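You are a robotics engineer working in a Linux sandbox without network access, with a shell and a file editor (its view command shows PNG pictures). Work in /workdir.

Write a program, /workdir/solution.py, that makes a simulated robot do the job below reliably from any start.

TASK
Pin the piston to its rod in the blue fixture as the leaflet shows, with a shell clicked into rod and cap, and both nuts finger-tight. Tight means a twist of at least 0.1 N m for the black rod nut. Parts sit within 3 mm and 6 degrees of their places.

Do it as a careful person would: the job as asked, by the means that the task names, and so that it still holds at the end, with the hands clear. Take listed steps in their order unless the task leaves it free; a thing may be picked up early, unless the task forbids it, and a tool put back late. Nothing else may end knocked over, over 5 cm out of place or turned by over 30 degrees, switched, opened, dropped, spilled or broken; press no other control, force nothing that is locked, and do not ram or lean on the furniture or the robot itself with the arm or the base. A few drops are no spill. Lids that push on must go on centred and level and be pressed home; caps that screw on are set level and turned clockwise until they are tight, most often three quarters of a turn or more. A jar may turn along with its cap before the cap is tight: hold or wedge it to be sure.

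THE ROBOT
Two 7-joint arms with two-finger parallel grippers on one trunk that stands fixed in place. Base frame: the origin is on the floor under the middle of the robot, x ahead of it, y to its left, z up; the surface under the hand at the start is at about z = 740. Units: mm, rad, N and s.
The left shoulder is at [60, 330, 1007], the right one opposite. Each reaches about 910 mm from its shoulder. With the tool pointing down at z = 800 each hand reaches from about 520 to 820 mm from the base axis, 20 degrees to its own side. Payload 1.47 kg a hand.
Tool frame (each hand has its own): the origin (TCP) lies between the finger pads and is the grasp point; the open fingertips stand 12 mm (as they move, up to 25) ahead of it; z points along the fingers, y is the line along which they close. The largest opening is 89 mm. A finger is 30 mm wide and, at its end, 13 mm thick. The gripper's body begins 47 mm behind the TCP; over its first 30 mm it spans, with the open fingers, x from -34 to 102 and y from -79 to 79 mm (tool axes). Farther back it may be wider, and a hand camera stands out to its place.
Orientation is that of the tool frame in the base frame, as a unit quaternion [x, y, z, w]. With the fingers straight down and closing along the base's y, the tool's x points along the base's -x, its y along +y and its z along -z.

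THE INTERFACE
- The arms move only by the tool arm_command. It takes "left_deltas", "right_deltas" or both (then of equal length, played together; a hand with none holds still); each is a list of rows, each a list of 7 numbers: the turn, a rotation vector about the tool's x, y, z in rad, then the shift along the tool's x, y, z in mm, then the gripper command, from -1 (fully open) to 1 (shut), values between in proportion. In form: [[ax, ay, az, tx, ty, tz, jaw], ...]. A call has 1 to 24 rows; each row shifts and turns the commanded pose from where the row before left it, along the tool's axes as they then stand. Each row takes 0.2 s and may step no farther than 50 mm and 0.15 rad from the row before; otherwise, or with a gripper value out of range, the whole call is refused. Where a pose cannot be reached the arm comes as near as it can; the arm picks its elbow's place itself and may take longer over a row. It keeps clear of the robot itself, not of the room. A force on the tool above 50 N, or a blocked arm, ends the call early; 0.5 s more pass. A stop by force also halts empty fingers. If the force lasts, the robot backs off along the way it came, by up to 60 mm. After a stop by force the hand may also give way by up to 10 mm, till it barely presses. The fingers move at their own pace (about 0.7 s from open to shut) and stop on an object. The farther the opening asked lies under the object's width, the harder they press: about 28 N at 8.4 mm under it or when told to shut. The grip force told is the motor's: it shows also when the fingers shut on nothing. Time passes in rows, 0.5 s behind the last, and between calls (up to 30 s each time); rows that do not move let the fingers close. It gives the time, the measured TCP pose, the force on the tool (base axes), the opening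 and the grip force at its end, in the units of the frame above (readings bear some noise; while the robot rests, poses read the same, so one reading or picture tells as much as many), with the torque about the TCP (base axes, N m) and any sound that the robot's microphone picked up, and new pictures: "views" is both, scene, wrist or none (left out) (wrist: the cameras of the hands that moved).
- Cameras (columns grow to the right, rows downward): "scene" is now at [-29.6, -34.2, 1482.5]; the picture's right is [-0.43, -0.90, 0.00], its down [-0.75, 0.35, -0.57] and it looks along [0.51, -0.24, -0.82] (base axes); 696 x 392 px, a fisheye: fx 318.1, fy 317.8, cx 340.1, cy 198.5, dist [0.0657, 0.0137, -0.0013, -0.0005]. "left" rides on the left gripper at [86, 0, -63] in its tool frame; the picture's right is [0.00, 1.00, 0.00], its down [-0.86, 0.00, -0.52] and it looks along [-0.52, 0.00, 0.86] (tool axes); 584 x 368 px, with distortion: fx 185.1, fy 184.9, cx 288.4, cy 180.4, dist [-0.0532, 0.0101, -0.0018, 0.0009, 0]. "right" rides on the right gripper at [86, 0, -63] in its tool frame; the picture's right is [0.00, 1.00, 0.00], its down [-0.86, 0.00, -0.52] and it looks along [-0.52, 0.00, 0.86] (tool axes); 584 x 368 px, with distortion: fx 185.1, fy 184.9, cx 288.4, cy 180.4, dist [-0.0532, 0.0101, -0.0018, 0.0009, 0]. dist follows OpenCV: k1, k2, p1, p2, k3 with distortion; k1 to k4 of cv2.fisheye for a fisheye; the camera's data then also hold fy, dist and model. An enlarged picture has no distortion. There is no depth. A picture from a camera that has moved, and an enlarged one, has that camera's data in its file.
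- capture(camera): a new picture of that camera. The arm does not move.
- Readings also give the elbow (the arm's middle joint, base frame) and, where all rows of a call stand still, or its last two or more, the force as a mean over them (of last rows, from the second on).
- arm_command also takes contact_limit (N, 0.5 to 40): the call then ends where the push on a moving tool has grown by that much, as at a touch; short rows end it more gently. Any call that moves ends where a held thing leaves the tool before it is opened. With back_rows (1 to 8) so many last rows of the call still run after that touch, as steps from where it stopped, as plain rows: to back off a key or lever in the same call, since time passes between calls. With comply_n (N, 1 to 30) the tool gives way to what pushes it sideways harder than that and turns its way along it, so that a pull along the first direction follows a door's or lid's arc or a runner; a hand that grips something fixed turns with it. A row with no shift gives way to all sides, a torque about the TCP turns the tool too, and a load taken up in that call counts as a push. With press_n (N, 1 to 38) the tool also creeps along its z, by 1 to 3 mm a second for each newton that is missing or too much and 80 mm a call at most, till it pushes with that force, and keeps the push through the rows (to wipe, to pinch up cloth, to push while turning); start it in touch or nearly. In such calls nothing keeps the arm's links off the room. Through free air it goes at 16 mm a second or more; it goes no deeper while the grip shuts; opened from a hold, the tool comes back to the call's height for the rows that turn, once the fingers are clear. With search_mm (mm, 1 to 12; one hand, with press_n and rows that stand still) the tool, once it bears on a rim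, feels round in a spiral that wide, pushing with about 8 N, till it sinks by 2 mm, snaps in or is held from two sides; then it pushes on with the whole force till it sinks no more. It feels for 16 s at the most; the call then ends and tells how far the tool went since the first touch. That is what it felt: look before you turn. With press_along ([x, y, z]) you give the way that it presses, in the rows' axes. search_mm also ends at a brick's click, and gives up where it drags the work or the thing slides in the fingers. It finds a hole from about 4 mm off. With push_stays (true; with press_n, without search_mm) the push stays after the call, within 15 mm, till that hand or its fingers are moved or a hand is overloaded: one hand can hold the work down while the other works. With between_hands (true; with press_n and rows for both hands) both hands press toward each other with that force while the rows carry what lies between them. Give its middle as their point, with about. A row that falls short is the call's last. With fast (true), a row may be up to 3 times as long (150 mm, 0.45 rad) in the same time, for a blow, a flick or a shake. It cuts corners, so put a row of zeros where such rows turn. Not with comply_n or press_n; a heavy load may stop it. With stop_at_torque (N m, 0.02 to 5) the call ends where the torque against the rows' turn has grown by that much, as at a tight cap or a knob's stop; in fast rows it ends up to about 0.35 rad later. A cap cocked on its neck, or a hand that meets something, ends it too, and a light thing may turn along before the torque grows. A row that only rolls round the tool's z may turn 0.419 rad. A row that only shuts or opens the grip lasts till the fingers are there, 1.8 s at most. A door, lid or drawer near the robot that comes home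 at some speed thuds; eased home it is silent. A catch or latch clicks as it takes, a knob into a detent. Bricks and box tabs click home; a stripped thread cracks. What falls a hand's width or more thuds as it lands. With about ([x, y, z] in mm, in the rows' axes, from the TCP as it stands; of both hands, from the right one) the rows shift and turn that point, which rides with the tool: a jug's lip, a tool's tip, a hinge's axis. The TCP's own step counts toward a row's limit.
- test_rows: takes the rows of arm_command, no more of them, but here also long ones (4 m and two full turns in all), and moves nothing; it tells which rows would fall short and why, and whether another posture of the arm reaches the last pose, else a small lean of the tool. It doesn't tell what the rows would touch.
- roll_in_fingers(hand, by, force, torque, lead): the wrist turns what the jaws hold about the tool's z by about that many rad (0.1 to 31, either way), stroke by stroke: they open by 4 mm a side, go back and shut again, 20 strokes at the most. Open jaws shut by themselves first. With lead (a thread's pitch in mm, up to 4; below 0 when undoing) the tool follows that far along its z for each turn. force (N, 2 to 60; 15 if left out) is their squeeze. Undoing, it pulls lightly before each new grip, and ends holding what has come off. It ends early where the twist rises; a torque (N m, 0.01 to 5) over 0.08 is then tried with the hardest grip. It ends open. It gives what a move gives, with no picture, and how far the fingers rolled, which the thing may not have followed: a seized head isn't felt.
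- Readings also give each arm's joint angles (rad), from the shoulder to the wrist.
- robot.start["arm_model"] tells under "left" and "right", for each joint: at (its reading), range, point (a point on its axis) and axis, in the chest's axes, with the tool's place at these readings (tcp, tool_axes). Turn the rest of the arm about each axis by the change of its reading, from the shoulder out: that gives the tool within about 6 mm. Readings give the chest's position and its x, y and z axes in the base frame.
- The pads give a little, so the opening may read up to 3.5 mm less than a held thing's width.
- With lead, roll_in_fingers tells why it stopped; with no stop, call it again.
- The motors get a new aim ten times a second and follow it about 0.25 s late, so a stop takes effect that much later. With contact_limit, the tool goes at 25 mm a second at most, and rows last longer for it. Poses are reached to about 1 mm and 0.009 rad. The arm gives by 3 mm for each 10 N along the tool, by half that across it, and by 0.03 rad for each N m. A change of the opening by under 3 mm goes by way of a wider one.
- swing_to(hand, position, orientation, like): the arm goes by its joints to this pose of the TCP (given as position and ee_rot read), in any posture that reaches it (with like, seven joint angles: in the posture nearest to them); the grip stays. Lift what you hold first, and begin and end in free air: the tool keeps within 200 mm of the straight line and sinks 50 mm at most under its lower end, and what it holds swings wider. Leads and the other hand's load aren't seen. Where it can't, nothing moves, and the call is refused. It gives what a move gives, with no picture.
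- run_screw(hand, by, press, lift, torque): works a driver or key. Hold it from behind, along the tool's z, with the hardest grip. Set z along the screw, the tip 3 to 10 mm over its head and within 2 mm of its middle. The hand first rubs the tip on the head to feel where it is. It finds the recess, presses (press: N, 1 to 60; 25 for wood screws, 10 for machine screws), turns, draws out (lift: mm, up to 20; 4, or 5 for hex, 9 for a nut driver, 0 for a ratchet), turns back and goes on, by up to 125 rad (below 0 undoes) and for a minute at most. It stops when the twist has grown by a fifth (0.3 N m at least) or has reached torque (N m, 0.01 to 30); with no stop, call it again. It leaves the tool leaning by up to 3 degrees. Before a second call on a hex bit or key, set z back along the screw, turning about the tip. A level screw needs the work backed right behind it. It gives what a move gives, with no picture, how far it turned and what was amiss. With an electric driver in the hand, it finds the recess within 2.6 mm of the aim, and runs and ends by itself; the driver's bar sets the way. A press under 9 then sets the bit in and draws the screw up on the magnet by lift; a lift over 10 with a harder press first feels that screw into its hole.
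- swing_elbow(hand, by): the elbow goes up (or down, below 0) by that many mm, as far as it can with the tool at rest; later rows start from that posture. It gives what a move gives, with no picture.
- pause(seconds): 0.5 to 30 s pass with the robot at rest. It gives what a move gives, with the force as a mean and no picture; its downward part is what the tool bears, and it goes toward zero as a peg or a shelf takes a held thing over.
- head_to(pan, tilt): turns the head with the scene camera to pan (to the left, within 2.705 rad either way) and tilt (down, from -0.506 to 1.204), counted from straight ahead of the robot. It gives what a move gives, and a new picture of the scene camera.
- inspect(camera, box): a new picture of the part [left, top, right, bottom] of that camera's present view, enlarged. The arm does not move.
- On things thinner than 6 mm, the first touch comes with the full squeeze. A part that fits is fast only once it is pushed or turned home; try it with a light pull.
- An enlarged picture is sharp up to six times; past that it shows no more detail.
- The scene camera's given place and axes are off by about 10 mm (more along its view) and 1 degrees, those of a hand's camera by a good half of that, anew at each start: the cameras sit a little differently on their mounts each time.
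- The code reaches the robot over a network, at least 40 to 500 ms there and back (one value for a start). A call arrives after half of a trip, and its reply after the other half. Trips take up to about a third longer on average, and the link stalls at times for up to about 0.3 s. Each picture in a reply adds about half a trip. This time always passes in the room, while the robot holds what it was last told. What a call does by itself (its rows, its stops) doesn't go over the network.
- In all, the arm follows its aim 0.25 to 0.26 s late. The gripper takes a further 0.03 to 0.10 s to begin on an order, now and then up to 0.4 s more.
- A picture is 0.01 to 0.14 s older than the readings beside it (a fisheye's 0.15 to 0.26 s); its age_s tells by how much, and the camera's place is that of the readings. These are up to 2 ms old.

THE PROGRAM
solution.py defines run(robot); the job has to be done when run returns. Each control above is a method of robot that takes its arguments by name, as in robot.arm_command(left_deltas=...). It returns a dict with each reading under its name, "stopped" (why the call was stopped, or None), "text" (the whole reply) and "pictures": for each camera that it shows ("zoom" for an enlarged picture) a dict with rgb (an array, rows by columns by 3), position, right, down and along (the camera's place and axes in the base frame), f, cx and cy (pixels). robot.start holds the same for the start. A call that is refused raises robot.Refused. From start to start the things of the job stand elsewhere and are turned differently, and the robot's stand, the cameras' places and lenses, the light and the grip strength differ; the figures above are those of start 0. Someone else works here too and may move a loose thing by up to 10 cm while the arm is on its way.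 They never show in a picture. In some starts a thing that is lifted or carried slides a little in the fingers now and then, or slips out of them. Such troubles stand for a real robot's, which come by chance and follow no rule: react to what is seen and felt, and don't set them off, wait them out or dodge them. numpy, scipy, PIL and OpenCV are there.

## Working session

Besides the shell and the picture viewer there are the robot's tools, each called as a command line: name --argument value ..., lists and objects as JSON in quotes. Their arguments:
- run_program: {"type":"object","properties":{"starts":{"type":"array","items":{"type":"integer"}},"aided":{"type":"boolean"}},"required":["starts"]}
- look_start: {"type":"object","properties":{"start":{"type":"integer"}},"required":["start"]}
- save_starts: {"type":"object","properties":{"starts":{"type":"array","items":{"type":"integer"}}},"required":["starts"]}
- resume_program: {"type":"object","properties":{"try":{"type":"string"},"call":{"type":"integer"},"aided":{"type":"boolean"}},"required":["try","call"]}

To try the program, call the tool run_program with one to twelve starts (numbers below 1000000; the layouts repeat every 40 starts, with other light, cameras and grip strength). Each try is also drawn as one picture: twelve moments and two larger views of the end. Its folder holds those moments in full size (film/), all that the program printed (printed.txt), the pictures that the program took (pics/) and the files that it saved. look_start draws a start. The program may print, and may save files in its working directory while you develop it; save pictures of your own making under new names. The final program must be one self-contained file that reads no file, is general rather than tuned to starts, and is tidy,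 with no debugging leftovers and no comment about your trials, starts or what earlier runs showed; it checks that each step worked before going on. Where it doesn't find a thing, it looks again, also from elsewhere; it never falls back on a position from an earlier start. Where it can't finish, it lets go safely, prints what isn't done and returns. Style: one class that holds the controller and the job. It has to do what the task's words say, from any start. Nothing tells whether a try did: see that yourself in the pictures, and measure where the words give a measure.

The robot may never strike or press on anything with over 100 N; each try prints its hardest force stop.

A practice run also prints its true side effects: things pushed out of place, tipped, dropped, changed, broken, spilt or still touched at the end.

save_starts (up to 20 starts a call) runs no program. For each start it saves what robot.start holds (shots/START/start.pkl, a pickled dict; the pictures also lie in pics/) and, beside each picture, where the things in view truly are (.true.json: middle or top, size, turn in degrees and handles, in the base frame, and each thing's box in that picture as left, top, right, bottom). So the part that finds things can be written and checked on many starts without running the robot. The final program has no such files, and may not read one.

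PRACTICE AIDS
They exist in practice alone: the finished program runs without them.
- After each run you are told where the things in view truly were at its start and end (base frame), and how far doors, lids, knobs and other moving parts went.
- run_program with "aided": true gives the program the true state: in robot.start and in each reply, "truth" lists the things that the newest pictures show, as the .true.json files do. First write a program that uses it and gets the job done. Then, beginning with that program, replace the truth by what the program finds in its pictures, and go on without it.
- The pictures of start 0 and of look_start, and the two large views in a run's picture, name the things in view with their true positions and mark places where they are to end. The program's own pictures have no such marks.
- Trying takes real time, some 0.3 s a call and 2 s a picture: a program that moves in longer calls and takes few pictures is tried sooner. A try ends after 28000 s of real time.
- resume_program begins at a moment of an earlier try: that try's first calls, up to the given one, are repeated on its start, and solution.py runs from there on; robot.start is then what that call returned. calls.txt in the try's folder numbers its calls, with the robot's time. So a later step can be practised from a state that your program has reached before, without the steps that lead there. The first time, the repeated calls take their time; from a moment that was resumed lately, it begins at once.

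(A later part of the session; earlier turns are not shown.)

```bash
cd /workdir; cat src/f_handling.py src/h_whole.py src/z_run.py
```

```text
    # ------------------------------------------------------------ choosing grips

    @staticmethod
    def cramp(ways, gaps, fixed, least):
        """The cost of the hand's nearness to things along each way, at its opening; infinite where it would touch."""
        cost = np.full(len(ways), np.inf)
        table, others = (Record(pose=fixed.pose[some], half=fixed.half[some]) for some in (np.s_[:1], np.s_[1:]))
        for gap in np.unique(gaps):
            hand, left = hand_boxes(gap), np.flatnonzero(gaps == gap)
            left = left[clearance(ways[left], hand, table, far=2).min(1) > least]
            left = left[clearance(ways[left, 0], hand, others, far=2) > least]
            if len(left):
                room = clearance(densify(ways[left], 14), hand, others, far=10).min(1)
                cost[left] = np.where(room > least, 3 * (1 - room / 10) ** 2, np.inf)
        return cost

    def options(self, part, paths, grips, picking=False, ignoring=(), least=1.0, near=None):
        """For each path and each grip, the cheapest way of the tool, with its cost and its first joint angles.

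        A path leads the part from free air to where it rests; for picking it is run backward. Postures are
        preferred that lie near the given joint angles, a set for each grip, or else near the present ones.
        """
        fixed = self.obstacles(without=[part, *ignoring])
        holds = part.kind.symmetry @ np.array([grip.pose for grip in grips])[:, None]
        ways = paths[:, None, None, ::-1] @ holds[:, :, None]
        shape, ways = ways.shape[:3], ways.reshape(-1, *paths.shape[1:])
        ways = np.concatenate([ways[:, :1] @ shift(z=-STANDOFF), ways], 1)
        cost, widths, openings = (np.broadcast_to(column[:, None], shape).flatten() for column in
                                  np.array([(grip.cost, grip.width, grip.opening) for grip in grips]).T)
        cost += self.cramp(ways[:, 1::-1], openings, fixed, least)
        good = np.isfinite(cost)
        cost[good] += self.cramp(ways[good, 1:], widths[good], fixed, least)
        good, joints = np.isfinite(cost), np.zeros((len(ways), 7))
        ways = ways if picking else ways[:, ::-1]
        near = np.broadcast_to(self.joints() if near is None else near[:, None], (*shape, 7)).reshape(-1, 7)
        if good.any():
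            effort, joints[good] = best_postures(self.arm, ways[good], fixed, near[good], 0.05 * least)
            cost[good] += effort
        best = cost.reshape(shape).argmin(2) + np.arange(0, len(ways), shape[2]).reshape(shape[:2])
        return Record(cost=cost[best], ways=ways[best], joints=joints[best])

    def free_spots(self, part, for_long=False):
        """Places on the mat where the part can be laid down with room for the hand, the best first."""
        spots = apply(self.bench, [(x, y, 20) for x in range(-230, 41, 15) for y in range(-140, 181, 15)])
        fixed = gather([(self.obstacles(without=[part]), np.eye(4))] + [(LANE, self.bench)] * for_long)
        room = point_distance(spots, Record(pose=fixed.pose[1:], half=fixed.half[1:])).min(1)
        merit = np.minimum(room, part.kind.size / 2 + 45) - 0.08 * norm(spots - (480, -270, TABLE), axis=1)
        for _ in range(4):
            spot = spots[merit.argmax()]
            merit[norm(spots - spot, axis=1) < 60] = -np.inf
            yield frame((*spot[:2], self.bench[Z, 3]))

    def layings(self, part, spot, rests):
        """Paths that lay the part down at the spot, clear of other things."""
        kind = part.kind
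        poses = np.array([spot @ turn(Z, yaw) @ shift(*-apply(rest, kind.middle)[:2]) @ rest
                          for rest in rests for yaw in headings(kind, rest, 30)])
        poses = poses[clearance(shift(z=12) @ poses, kind.boxes, self.obstacles(without=[part])) > 10]
        return lowering(poses)

    def plan(self, part, paths, grips, ignoring=()):
        """How to pick the part up, and where to lay it down first if that grip is not among those that serve a path."""
        every = part.kind.grips
        puts = self.options(part, paths, every, False, ignoring)
        direct = np.where([grips in (None, grip.name) for grip in every], puts.cost.min(0), np.inf)
        near = np.where(np.isfinite(direct)[:, None], puts.joints[puts.cost.argmin(0), range(len(every))], self.joints())
        picks = self.options(part, lowering(part.pose[None]), every, True, ignoring, near=near)
        if np.isinf(picks.cost).all() or np.isinf(direct).all():
            return None
        total, laying = picks.cost[0] + direct, None
        for spot in self.free_spots(part) if total.min() > 14 else ():
            layings = self.layings(part, spot, part.kind.rests)
            if not len(layings):
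                continue
            there, ahead = self.options(part, layings, every).cost, direct
            for _ in range(2):
                onward = there + (there + ahead).min(1, keepdims=True) + 3
                ahead = np.minimum(direct, onward.min(0))
            totals = picks.cost + onward
            if totals.min() < total.min():
                total, laying = totals.min(0), layings[totals.min(1).argmin()]
            if total.min() < 22:
                break
        best = total.argmin()
        return Record(cost=total[best], grip=every[best], way=picks.ways[0, best], joints=picks.joints[0, best],
                      laying=laying, put=puts.ways[puts.cost[:, best].argmin(), best]) if np.isfinite(total[best]) else None

    def in_the_way(self, part, paths, grips):
        """The loose part that most hinders bringing this one along a path."""
        loose = [other for other in self.loose() if other is not part]
        plan = self.plan(part, paths, grips, loose)
        if not plan or not loose:
            raise RuntimeError(f'no grip was found for the {part.name}')
        poses = np.concatenate([densify(way[None], 15)[0] for way in (plan.way, plan.put)])
        hand = hand_boxes(plan.grip.opening)
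        return min(loose, key=lambda other: clearance(poses, hand, gather([(other.kind.boxes, other.pose)])).min())

    # ------------------------------------------------------------ handling parts

    def aim(self, pose):
        """Where the tool must be for the held part to have this pose."""
        return pose @ inv(self.held.in_hand)

    def load(self):
        """Where the held part is."""
        return self.tool() @ self.held.in_hand

    def locate(self, part, spread, within=8, share=0.55):
        """Brings the pose of a part that is not in the hand up to date."""
        seen = self.measure(part, spread)
        if seen.share < share or offset(seen.pose, part.pose)[0] > within:
            raise RuntimeError(f'the {part.name} is not where it should be')
        part.pose = seen.pose

    def grasp(self, part, grip):
        """Goes in from the standoff and shuts the fingers on the part."""
        aim = part.pose @ grip.pose
        self.way_out = [aim @ shift(z=-STANDOFF)]
        self.glide(aim @ shift(z=-35))
        if self.feel(aim @ shift(z=-3), 5, step=5) or self.feel(aim, 5):
            if offset(self.tool(), aim)[0] > 3:
                raise RuntimeError(f'the fingers met something on their way to the {part.name}')
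            self.move(shift(z=1) @ self.aimed)
        self.set_gap(0)
        if not -4.5 < self.gap() - grip.width < 3:
            self.set_gap(grip.opening)
            raise RuntimeError(f'the fingers missed the {part.name}')
        error = untwist(inv(self.tool()) @ aim) * (1, 0, 1, 0, 1, 0)
        self.held, self.grip, part.in_hand, self.way_out = part, grip, twist(error) @ inv(grip.pose), []

    def pick(self, part, plan):
        """Takes a close look at the part, grips it and lifts it."""
        part.pose, self.grip = plan.way[1] @ inv(plan.grip.pose), plan.grip
        self.set_gap(plan.grip.opening)
        self.travel(plan.way[0], plan.joints)
        self.locate(part, ON_TABLE)
        self.grasp(part, plan.grip)
        self.move(*self.aimed @ inv(plan.way[1]) @ plan.way[2:], step=15)
        self.check_load()

    def take_back(self, part, path, grips):
        """Draws a part that does not sit right out of its place, along the path by which it came."""
        offered = [grip for grip in part.kind.grips if grips in (None, grip.name)]
        picks = self.options(part, np.array([[*path[:-1], part.pose]]), offered, picking=True)
        best = picks.cost.argmin()
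        if np.isinf(picks.cost[0, best]):
            raise RuntimeError(f'the fingers cannot get at the {part.name}')
        self.pick(part, Record(grip=offered[best], way=picks.ways[0, best], joints=picks.joints[0, best]))

    def approach(self, part, path, grips):
        """Brings the empty hand to the start of a part's path with the easiest of the grips, and gives that grip."""
        ways = self.options(part, np.array([path]), grips)
        best = ways.cost.argmin()
        if np.isinf(ways.cost[0, best]):
            raise RuntimeError(f'the fingers cannot get at the {part.name}')
        start = ways.ways[0, best, 0]
        self.set_gap(grips[best].opening)
        self.travel(start, ways.joints[0, best])
        self.way_out = [start]
        return inv(path[0]) @ start

    def distrust_grip(self):
        """Makes the grip that was last chosen, and those like it, less likely to be chosen again."""
        for kind in {id(part.kind): part.kind for part in self.parts}.values():
            if any(grip is self.grip for grip in kind.grips):
                for grip in kind.grips:
                    grip.cost += 1.5 * any(offset(grip.pose, like)[1] < 12 for like in kind.symmetry @ self.grip.pose)

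    def check_load(self):
        """Measures how the part lies in the hand; gives how far (mm, degrees) that is from what was thought."""
        part, before = self.held, self.held.in_hand
        near = [turn(Y, angle) for angle in (0, -4, 4, -9, 9)]
        seen = self.measure(part, IN_HAND, near)
        if seen.share < 0.65:
            far = [frame(depth * CAMERA[:3, Z]) @ turn(Y, angle)
                   for depth in range(-16, 41, 8) for angle in range(-90, 91, 10)]
            part.in_hand = self.measure(part, IN_HAND, far, reach=40).in_hand
            seen = max(seen, self.measure(part, IN_HAND, near), key=lambda result: result.share)
        part.in_hand = seen.in_hand if seen.share > 0.5 else before
        if seen.share <= 0.5:
            raise RuntimeError(f'the {part.name} does not show in the hand')
        return offset(before, part.in_hand)

    def carry(self, paths):
        """Carries the held part to the start of the easiest of the paths, and gives that path."""
        part = self.held
        for _ in range(3):
            grip = Record(**{**vars(self.grip), 'pose': inv(part.in_hand), 'cost': 0.0})
            puts = self.options(part, paths, [grip], least=-1)
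            best = puts.cost.argmin()
            if np.isinf(puts.cost[best]):
                break
            part.in_hand = inv(puts.ways[best, 0, 0]) @ paths[best, 0]
            self.travel(puts.ways[best, 0, 0], puts.joints[best, 0])
            if max(self.check_load()) < 3:
                self.way_out = [self.aim(pose) for pose in paths[best, -2::-1]]
                return paths[best]
        raise RuntimeError(f'the {part.name} lies badly in the hand')

    def check_grip(self):
        """Makes sure that the held part has not slid so far that it could not be worked with."""
        holds = self.held.kind.symmetry @ self.grip.pose
        distance, angle = min((offset(inv(self.held.in_hand), hold) for hold in holds), key=sum)
        if distance > 7 or angle > 35:
            raise RuntimeError(f'the {self.held.name} has slid in the fingers')

    def release(self):
        self.held.pose, self.held = self.load(), None
        self.way_out = [self.aimed @ shift(z=-STANDOFF)]
        self.set_gap(self.grip.opening)

    def back_off(self):
        way, self.way_out = self.way_out, []
        if way:
            self.move(*way, step=15)

    def set_down(self, paths):
        part, place = self.held, self.carry(paths)[-1]
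        if self.feel(self.aim(shift(z=6) @ place), 5, step=5):
            raise RuntimeError(f'something lies where the {part.name} was to be laid')
        self.feel(self.aim(shift(z=-4) @ place), 2, step=1)
        self.release()
        part.pose = place
        self.back_off()

    def bring(self, part, paths, grips=None, nested=False):
        """Gets the part into the hand with a grip that serves one of the paths, regripping on the table as needed."""
        for _ in range(6):
            if part.pose is None:
                raise RuntimeError(f'the {part.name} is not to be seen')
            plan = self.plan(part, paths, grips)
            if plan:
                self.pick(part, plan)
                if plan.laying is None:
                    return
                self.set_down(plan.laying[None])
            elif nested:
                break
            elif part.pose[Z, :3] @ part.kind.rests[0][Z, :3] > 0.9 or not self.tip_over(part):
                self.clear_away(self.in_the_way(part, paths, grips))
            self.survey()
        raise RuntimeError(f'the {part.name} cannot be gripped as it must be')

    def clear_away(self, part, nested=True):
        """Lays the part, right side up, where there is room."""
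        for spot in self.free_spots(part, for_long=True):
            paths = self.layings(part, spot, part.kind.rests[:1])
            if len(paths):
                self.bring(part, paths, nested=nested)
                self.set_down(paths)
                return
        raise RuntimeError(f'there is no room to lay the {part.name} down')

    def tip_over(self, part):
        """Lets go of a fallen part just above the table, as nearly right side up as the hand can hold it."""
        kind, spot = part.kind, next(self.free_spots(part))
        picks = self.options(part, lowering(part.pose[None]), kind.grips, picking=True)
        usable = np.flatnonzero(np.isfinite(picks.cost[0]))
        for lean, height in ((0, 7), (25, 7), (40, 7), (25, 14), (40, 14), (55, 7), (55, 14), (100, 7), (100, 14)):
            rests = [resting(kind.shape, turn(axis, lean) @ kind.rests[0], height) for axis in (X, Y)]
            paths = self.layings(part, spot, rests)
            if len(usable) and len(paths):
                cost = picks.cost[0, usable] + self.options(part, paths, [kind.grips[i] for i in usable]).cost.min(0)
                best = usable[cost.argmin()]
                if np.isfinite(cost.min()):
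                    self.pick(part, Record(grip=kind.grips[best], way=picks.ways[0, best], joints=picks.joints[0, best]))
                    self.set_down(paths)
                    return True
        return False

    def set_down_by_touch(self):
        """Lowers a part whose pose in the hand is not known onto a free spot, and lets go where it touches."""
        part, spot = self.held, next(self.free_spots(self.held))
        poses = np.array([shift(z=part.kind.size + 40) @ spot @ hand_axes(azimuth, tilt)
                          for azimuth in range(0, 360, 30) for tilt in (0, 20)])
        ways = np.stack([poses, shift(z=-part.kind.size) @ poses], 1)
        cost, joints = best_postures(self.arm, ways, self.obstacles(), self.joints())
        above = poses[cost.argmin()]
        self.travel(above, joints[cost.argmin()])
        self.feel(shift(z=-part.kind.size - 12) @ above, 3, step=4)
        self.release()
        part.pose, self.surveyed, self.way_out = None, False, [above]
        self.back_off()

    def recover(self):
        """Frees the hand after a step has gone wrong; what it still holds is laid down."""
        part, self.held = self.held, None
        if part:
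            self.set_gap(0)
            if self.gap() > 2:
                self.held, part.place = part, None
                if self.gap() < self.grip.width - 4.5:
                    self.grip = Record(**{**vars(self.grip), 'width': self.gap() + 1})
            elif not part.place:
                part.pose, self.surveyed = None, False
        self.back_off()
        if self.held:
            try:
                self.check_load()
                spots = self.free_spots(part)
                self.set_down(np.concatenate([self.layings(part, spot, part.kind.rests) for spot in spots]))
            except RuntimeError:
                if not self.held or self.gap() < self.grip.width - 4.5:
                    raise
                self.back_off()
                self.set_down_by_touch()

    # ------------------------------------------------------------ the whole job

    def get_ready(self):
        self.find_bench()
        self.park_left_arm()
        self.calibrate()

    def tidy_up(self):
        """Looks round, and lays parts that have fallen onto something back on the mat, the topmost first."""
        for _ in range(3):
            strays = self.survey()
            if not strays:
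                return
            self.clear_away(max(strays, key=lambda part: apply(part.pose, part.kind.middle)[Z]), nested=False)

    def attempt(self, step):
        """Tries a step until it works, freeing the hand and looking round again after each mishap."""
        for self.mishaps in range(TRIES):
            try:
                if step != self.get_ready:
                    self.recover()
                    self.tidy_up()
                step()
                return True
            except (RuntimeError, ValueError, self.robot.Refused) as trouble:
                print(f'Trouble: {trouble}.')
                self.distrust_grip()
        return False

    def stand_clear(self):
        """Lets go of what is still held and lifts the hand well away from the work."""
        for _ in range(3):
            try:
                self.recover()
                self.overlook(*LOOKOUTS[0])
                return
            except (RuntimeError, ValueError, self.robot.Refused) as trouble:
                print(f'Trouble: {trouble}.')
        self.held = None
        self.set_gap(WIDEST)

    def work(self):
        steps = {'finding the fixture': self.get_ready, 'making room': self.make_room,
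                 'seating the piston': self.seat_piston,
                 'hanging the rod': self.seat_rod, 'setting the pin in': self.seat_pin,
                 'pushing the pin home': self.push_pin, "clicking in the rod's shell": self.line_rod,
                 "clicking in the cap's shell": self.line_cap, 'fitting the cap': self.seat_cap,
                 'tightening the left nut': lambda: self.screw_nut('left'),
                 'tightening the right nut': lambda: self.screw_nut('right'),
                 'checking the left nut': lambda: self.screw_nut('left')}
        left = list(steps)
        while left and self.attempt(steps[left[0]]):
            left.pop(0)
        if self.bench is not None:
            self.stand_clear()
        print(f"Not done: {', '.join(left)}." if left else 'The job is done.')


def run(robot):
    PistonJob(robot).work()
```

```bash
cd /workdir; cat src/g_steps.py
```

```text
    # ------------------------------------------------------------ fitting parts

    def placed(self, place):
        """The part that has been brought to a place, if any."""
        return next((part for part in self.parts if part.place == place), None)

    def spare(self, name):
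        """A loose part of that name, if possible one that is in sight."""
        return min((part for part in self.loose(seen=False) if part.name == name), key=lambda part: part.pose is None)

    def fetch(self, part, place, path, grips=None, host=None):
        """Clears a path of loose things and brings the part to its start."""
        paths = np.array([path])
        for other in [other for other in self.loose() if other not in (part, host) and
                      clearance(densify(paths, 15), part.kind.boxes, gather([(other.kind.boxes, other.pose)])).min() < 8]:
            self.clear_away(other)
        if part.place:
            self.take_back(part, path, grips)
        else:
            self.bring(part, paths, grips)
        self.check_grip()
        self.carry(paths)
        self.check_grip()
        part.place, part.pose = place, path[-1]

    def insert(self, pose, along, mouth, enough):
        """Slides the held part along a direction to within enough of a pose.

        Where it meets the rim at the mouth, so far before that pose, it is tried again a little aside.
        """
        def left():
            return (pose - self.load())[:3, 3] @ along

        for up, aside in 1.4 * np.array([(0, 0), (1, 0), (-1, 0), (0, 1), (0, -1), (1, 1), (1, -1), (-1, 1), (-1, -1)]):
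            target = frame(up * np.cross(along, pose[:3, Y]) + aside * pose[:3, Y]) @ pose
            self.glide(self.aim(frame(-(mouth + 4) * along) @ target))
            if self.feel(self.aim(target), 5) and enough < left() < mouth - 4:
                self.feel(self.aim(target), 12)
            if left() < enough:
                return
            self.move(frame((left() - mouth - 4) * along) @ self.aimed, step=5)
            self.check_load()
            self.check_grip()
        raise RuntimeError(f'the {self.held.name} does not go in')

    def confirm(self, part, spread, moves):
        """Gives the pose of a part that was brought to its place; if it is not there, it counts as loose again."""
        seen = self.measure(part, spread, moves)
        if seen.share < 0.65:
            part.pose, part.place, self.surveyed = None, None, False
            raise RuntimeError(f'the {part.name} is not where it was set')
        return seen.pose

    def sits(self, part, seat):
        """Whether a look shows the part on its seat; it is sought all along its way in."""
        if not part.place:
            return False
        way_in, spread, limits = SEATS[part.name]
        stances = [(azimuth, tilt, distance) for distance in (210, 260) for tilt in (45, 30) for azimuth in (0, -25)]
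        self.face(apply(seat, part.kind.middle), stances)
        part.pose = seat
        part.pose = self.confirm(part, spread, densify(np.array([[np.eye(4), shift(*way_in)]]), 7)[0])
        error = abs(untwist(inv(seat) @ part.pose))
        return (np.r_[error[:3], np.degrees(error[3:])] < limits).all()

    def leave(self, part, seat):
        """Lets go of the part and makes sure that it sits."""
        self.release()
        self.back_off()
        if not self.sits(part, seat):
            raise RuntimeError(f'the {part.name} does not sit right')

    def join(self, host, part, pose):
        host.kind = joined(host.kind, part.kind, pose)
        self.parts.remove(part)

    # ------------------------------------------------------------ the leaflet's steps

    def make_room(self):
        """Moves aside the parts that could hardly be got at once the rod stands in the fixture."""
        loose = self.loose()
        self.parts += [Record(kind=part.kind, pose=self.bench @ seat) for part, seat in
                       ((self.piston, PISTON_SEAT), (self.rod, ROD_SEAT))]
        costs = [self.options(part, lowering(part.pose[None]), part.kind.grips, True, loose).cost for part in loose]
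        del self.parts[-2:]
        for part, cost in zip(loose, costs):
            if part.name in ('cap', 'shell', 'nut') and (cost < 11).sum() < 3:
                self.clear_away(part)
                self.survey()

    def seat_piston(self):
        piston, seat = self.piston, self.bench @ PISTON_SEAT
        if self.sits(piston, seat):
            return
        self.fetch(piston, 'at the stop', [seat @ shift(-75, 0, 42), seat @ shift(-62, 0, 2), seat @ shift(-1, 0, 1.5)])
        self.move(self.aim(seat @ shift(-62, 0, 2)), step=15)
        self.glide(self.aim(seat @ shift(-35, 0, 1.8)))
        self.feel(self.aim(seat @ shift(-5, 0, 1.8)), 12, step=4)
        self.feel(shift(z=-5) @ self.aimed, 3, step=1)
        self.feel(shift(x=12) @ self.aimed, 8, step=1)
        if offset(self.load(), seat)[0] > 6:
            raise RuntimeError('the piston does not come to its stop')
        self.leave(piston, seat)

    def seat_rod(self):
        rod, seat = self.rod, self.bench @ ROD_SEAT
        if self.sits(rod, seat):
            return
        if self.mishaps and not rod.place:
            self.seat_piston()
        self.fetch(rod, 'on the arms', [seat @ shift(-50, 0, 52), seat @ shift(0, 0, 45), seat])
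        self.move(self.aim(seat @ shift(0, 0, 45)), step=15)
        x, y, _ = apply(inv(seat), self.piston.pose[:3, 3])
        for aside in (0, 1.3, -1.3, 2.6, -2.6):
            lean = turn(Y, -np.degrees((x + aside) / ROD_LENGTH))
            self.glide(self.aim(seat @ shift(0, y / 2, 32) @ lean))
            if not self.feel(self.aim(seat @ shift(0, y / 2, 14) @ lean), 4):
                break
        self.feel(self.aim(seat @ shift(0, y / 2, -4) @ lean), 6)
        if offset(self.load(), seat)[0] > 3:
            self.check_load()
        if offset(self.load(), seat)[0] > 5:
            raise RuntimeError('the rod does not go down between the bosses')
        self.leave(rod, seat)

    def pin_seat(self):
        return frame(apply(self.piston.pose @ inv(PISTON_SEAT), PIN_SEAT[:3, 3]), self.bench[:3, :3])

    def seat_pin(self):
        pin, seat = self.pin, self.pin_seat() @ shift(-24)
        if self.sits(pin, seat):
            return
        self.fetch(pin, 'in the bore', [seat @ shift(-63, 0, 20), seat @ shift(-48), seat @ shift(-1)], 'end')
        self.move(self.aim(seat @ shift(-48)), step=15)
        self.insert(seat, seat[:3, X], mouth=34, enough=5)
        self.leave(pin, seat)

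    def push_pin(self):
        pin, seat = self.pin, self.pin_seat()
        push = self.approach(pin, [pin.pose @ shift(-12), seat @ shift(-6.5)], pin_pushes())
        self.glide(self.way_out[0])
        self.way_out.append(self.way_out[0] @ shift(z=-STANDOFF))
        self.feel(seat @ shift(6.5) @ push, 15)
        pushed = self.tool() @ inv(push)
        self.back_off()
        if apply(inv(seat), pushed[:3, 3])[X] < -4.5:
            raise RuntimeError('the pin does not go home')
        pin.pose = seat

    def set_shell(self, host, spread):
        shell, below = self.spare('shell'), host.pose
        self.fetch(shell, host.name, [below @ shift(z=70), below @ shift(z=6.5)], 'edges', host)
        host.pose = below
        self.locate(host, spread)
        self.glide(self.aim(host.pose @ shift(z=15)))
        self.snapped = False
        self.feel(self.aim(host.pose), 3, step=1)
        if offset(self.load(), host.pose)[0] > 12:
            raise RuntimeError(f'the shell does not go into the {host.name}')
        self.release()
        self.back_off()

    def click_shell(self, host, spread):
        """Sets a shell into the hollow of the rod or the cap and presses it home with the shut fingertips."""
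        if not self.placed(host.name):
            self.set_shell(host, spread)
        shell = self.placed(host.name)
        shell.pose = host.pose @ shift(z=1)
        press = self.approach(shell, lowering(host.pose[None])[0], shell_presses())
        self.locate(host, spread)
        shell.pose = host.pose @ shift(z=1)
        self.confirm(shell, (1, 1, 1, 5, 1, 1), [np.eye(4)])
        for force in (5, 8, 14, 20, 8, 30):
            self.glide(host.pose @ shift(z=8) @ press)
            self.feel(host.pose @ shift(z=-5 - force / 3) @ press, force)
            self.move(*self.way_out, step=15)
            self.locate(host, spread)
            if self.snapped:
                self.join(host, shell, np.eye(4))
                return
        raise RuntimeError(f'the shell has not clicked into the {host.name}')

    def line_rod(self):
        self.click_shell(self.rod, HUNG)

    def line_cap(self):
        cap = self.cap
        if cap.pose is None:
            raise RuntimeError('the cap is not to be seen')
        if not self.placed(cap.name):
            shell = self.spare('shell')
            edges = [grip for grip in shell.kind.grips if grip.name == 'edges']
            costs = [self.options(shell, lowering(shift(z=height) @ cap.pose[None]), grips).cost.min()
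                     for height, grips in ((6.5, edges), (0, shell_presses()))]
            if cap.pose[Z, Z] < 0.9 or max(costs) > 12:
                self.clear_away(cap)
                self.survey()
        self.click_shell(cap, ON_TABLE)

    def seat_cap(self):
        cap, rod = self.cap, self.rod
        if not self.sits(cap, rod.pose @ OVERTURNED):
            self.fetch(cap, 'on the studs', [shift(z=60) @ rod.pose @ OVERTURNED, rod.pose @ OVERTURNED])
            self.locate(rod, HUNG)
            self.insert(shift(z=-4) @ rod.pose @ OVERTURNED, -rod.pose[:3, Z], mouth=STUD_LENGTH + 4, enough=6.5)
            self.leave(cap, rod.pose @ OVERTURNED)
        self.join(rod, cap, OVERTURNED)

    def nut_seat(self, stud):
        return self.rod.pose @ shift(0, STUD_SPREAD if stud == 'left' else -STUD_SPREAD, CAP_HEIGHT)

    def set_nut(self, stud):
        """Slips a nut over the stud's tip, down to where the thread begins."""
        nut = self.spare('nut')
        self.fetch(nut, stud, [self.nut_seat(stud) @ shift(z=height) for height in (LIFT, THREAD)], 'flats')
        self.locate(self.rod, HUNG)
        start = self.nut_seat(stud) @ shift(z=THREAD)
        self.glide(self.aim(start @ shift(z=10)))
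        self.feel(self.aim(start @ shift(z=-4)), 2, step=1)
        if (self.load() - start)[Z, 3] > 2:
            self.press((0, 0, -1), 4, 0.6, search_mm=4)
            if (self.load() - start)[Z, 3] > 2.5:
                raise RuntimeError(f'the nut does not go onto the {stud} stud')
        self.release()
        self.back_off()
        nut.pose = start

    def nut_height(self, stud):
        """How high the nut on this stud is seen above the cap."""
        moves = [shift(z=height) @ turn(Z, angle) for height in (0, -4, 4) for angle in (0, 20, 40)]
        return (self.confirm(self.placed(stud), (0.7, 0.7, 2, 0.3, 0.3, 20), moves) - self.nut_seat(stud))[Z, 3]

    def screw_nut(self, stud):
        """Runs a nut down its stud until the twist at the wrist shows that it is tight."""
        if not self.placed(stud):
            self.set_nut(stud)
        nut, seat = self.placed(stud), self.nut_seat(stud)
        flats = [grip for grip in nut.kind.grips if grip.name == 'flats']
        grip = self.approach(nut, lowering(nut.pose[None])[0], flats)
        height = self.nut_height(stud)
        if abs(height - (nut.pose - seat)[Z, 3]) < 2.5:
            height = (nut.pose - seat)[Z, 3]
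        self.glide(seat @ shift(z=height + 12) @ grip)
        for _ in range(6):
            if self.feel(seat @ shift(z=height) @ grip, 5):
                raise RuntimeError(f'the fingers met something on their way to the {stud} nut')
            self.act('roll_in_fingers', hand='right', by=min(18, (height + 1) * 2 * np.pi / PITCH), lead=PITCH,
                     torque=TIGHT)
            height = max(0.0, height - self.reply['fingers rolled'] * PITCH / (2 * np.pi))
            nut.pose, report = seat @ shift(z=height), self.reply['text']
            if 'stopped' in report:
                break
        self.set_gap(24)
        self.back_off()
        if self.nut_height(stud) > 2.5 or 'rose to the torque' not in report:
            raise RuntimeError(f'the {stud} nut is not tight')
        nut.pose = seat
```

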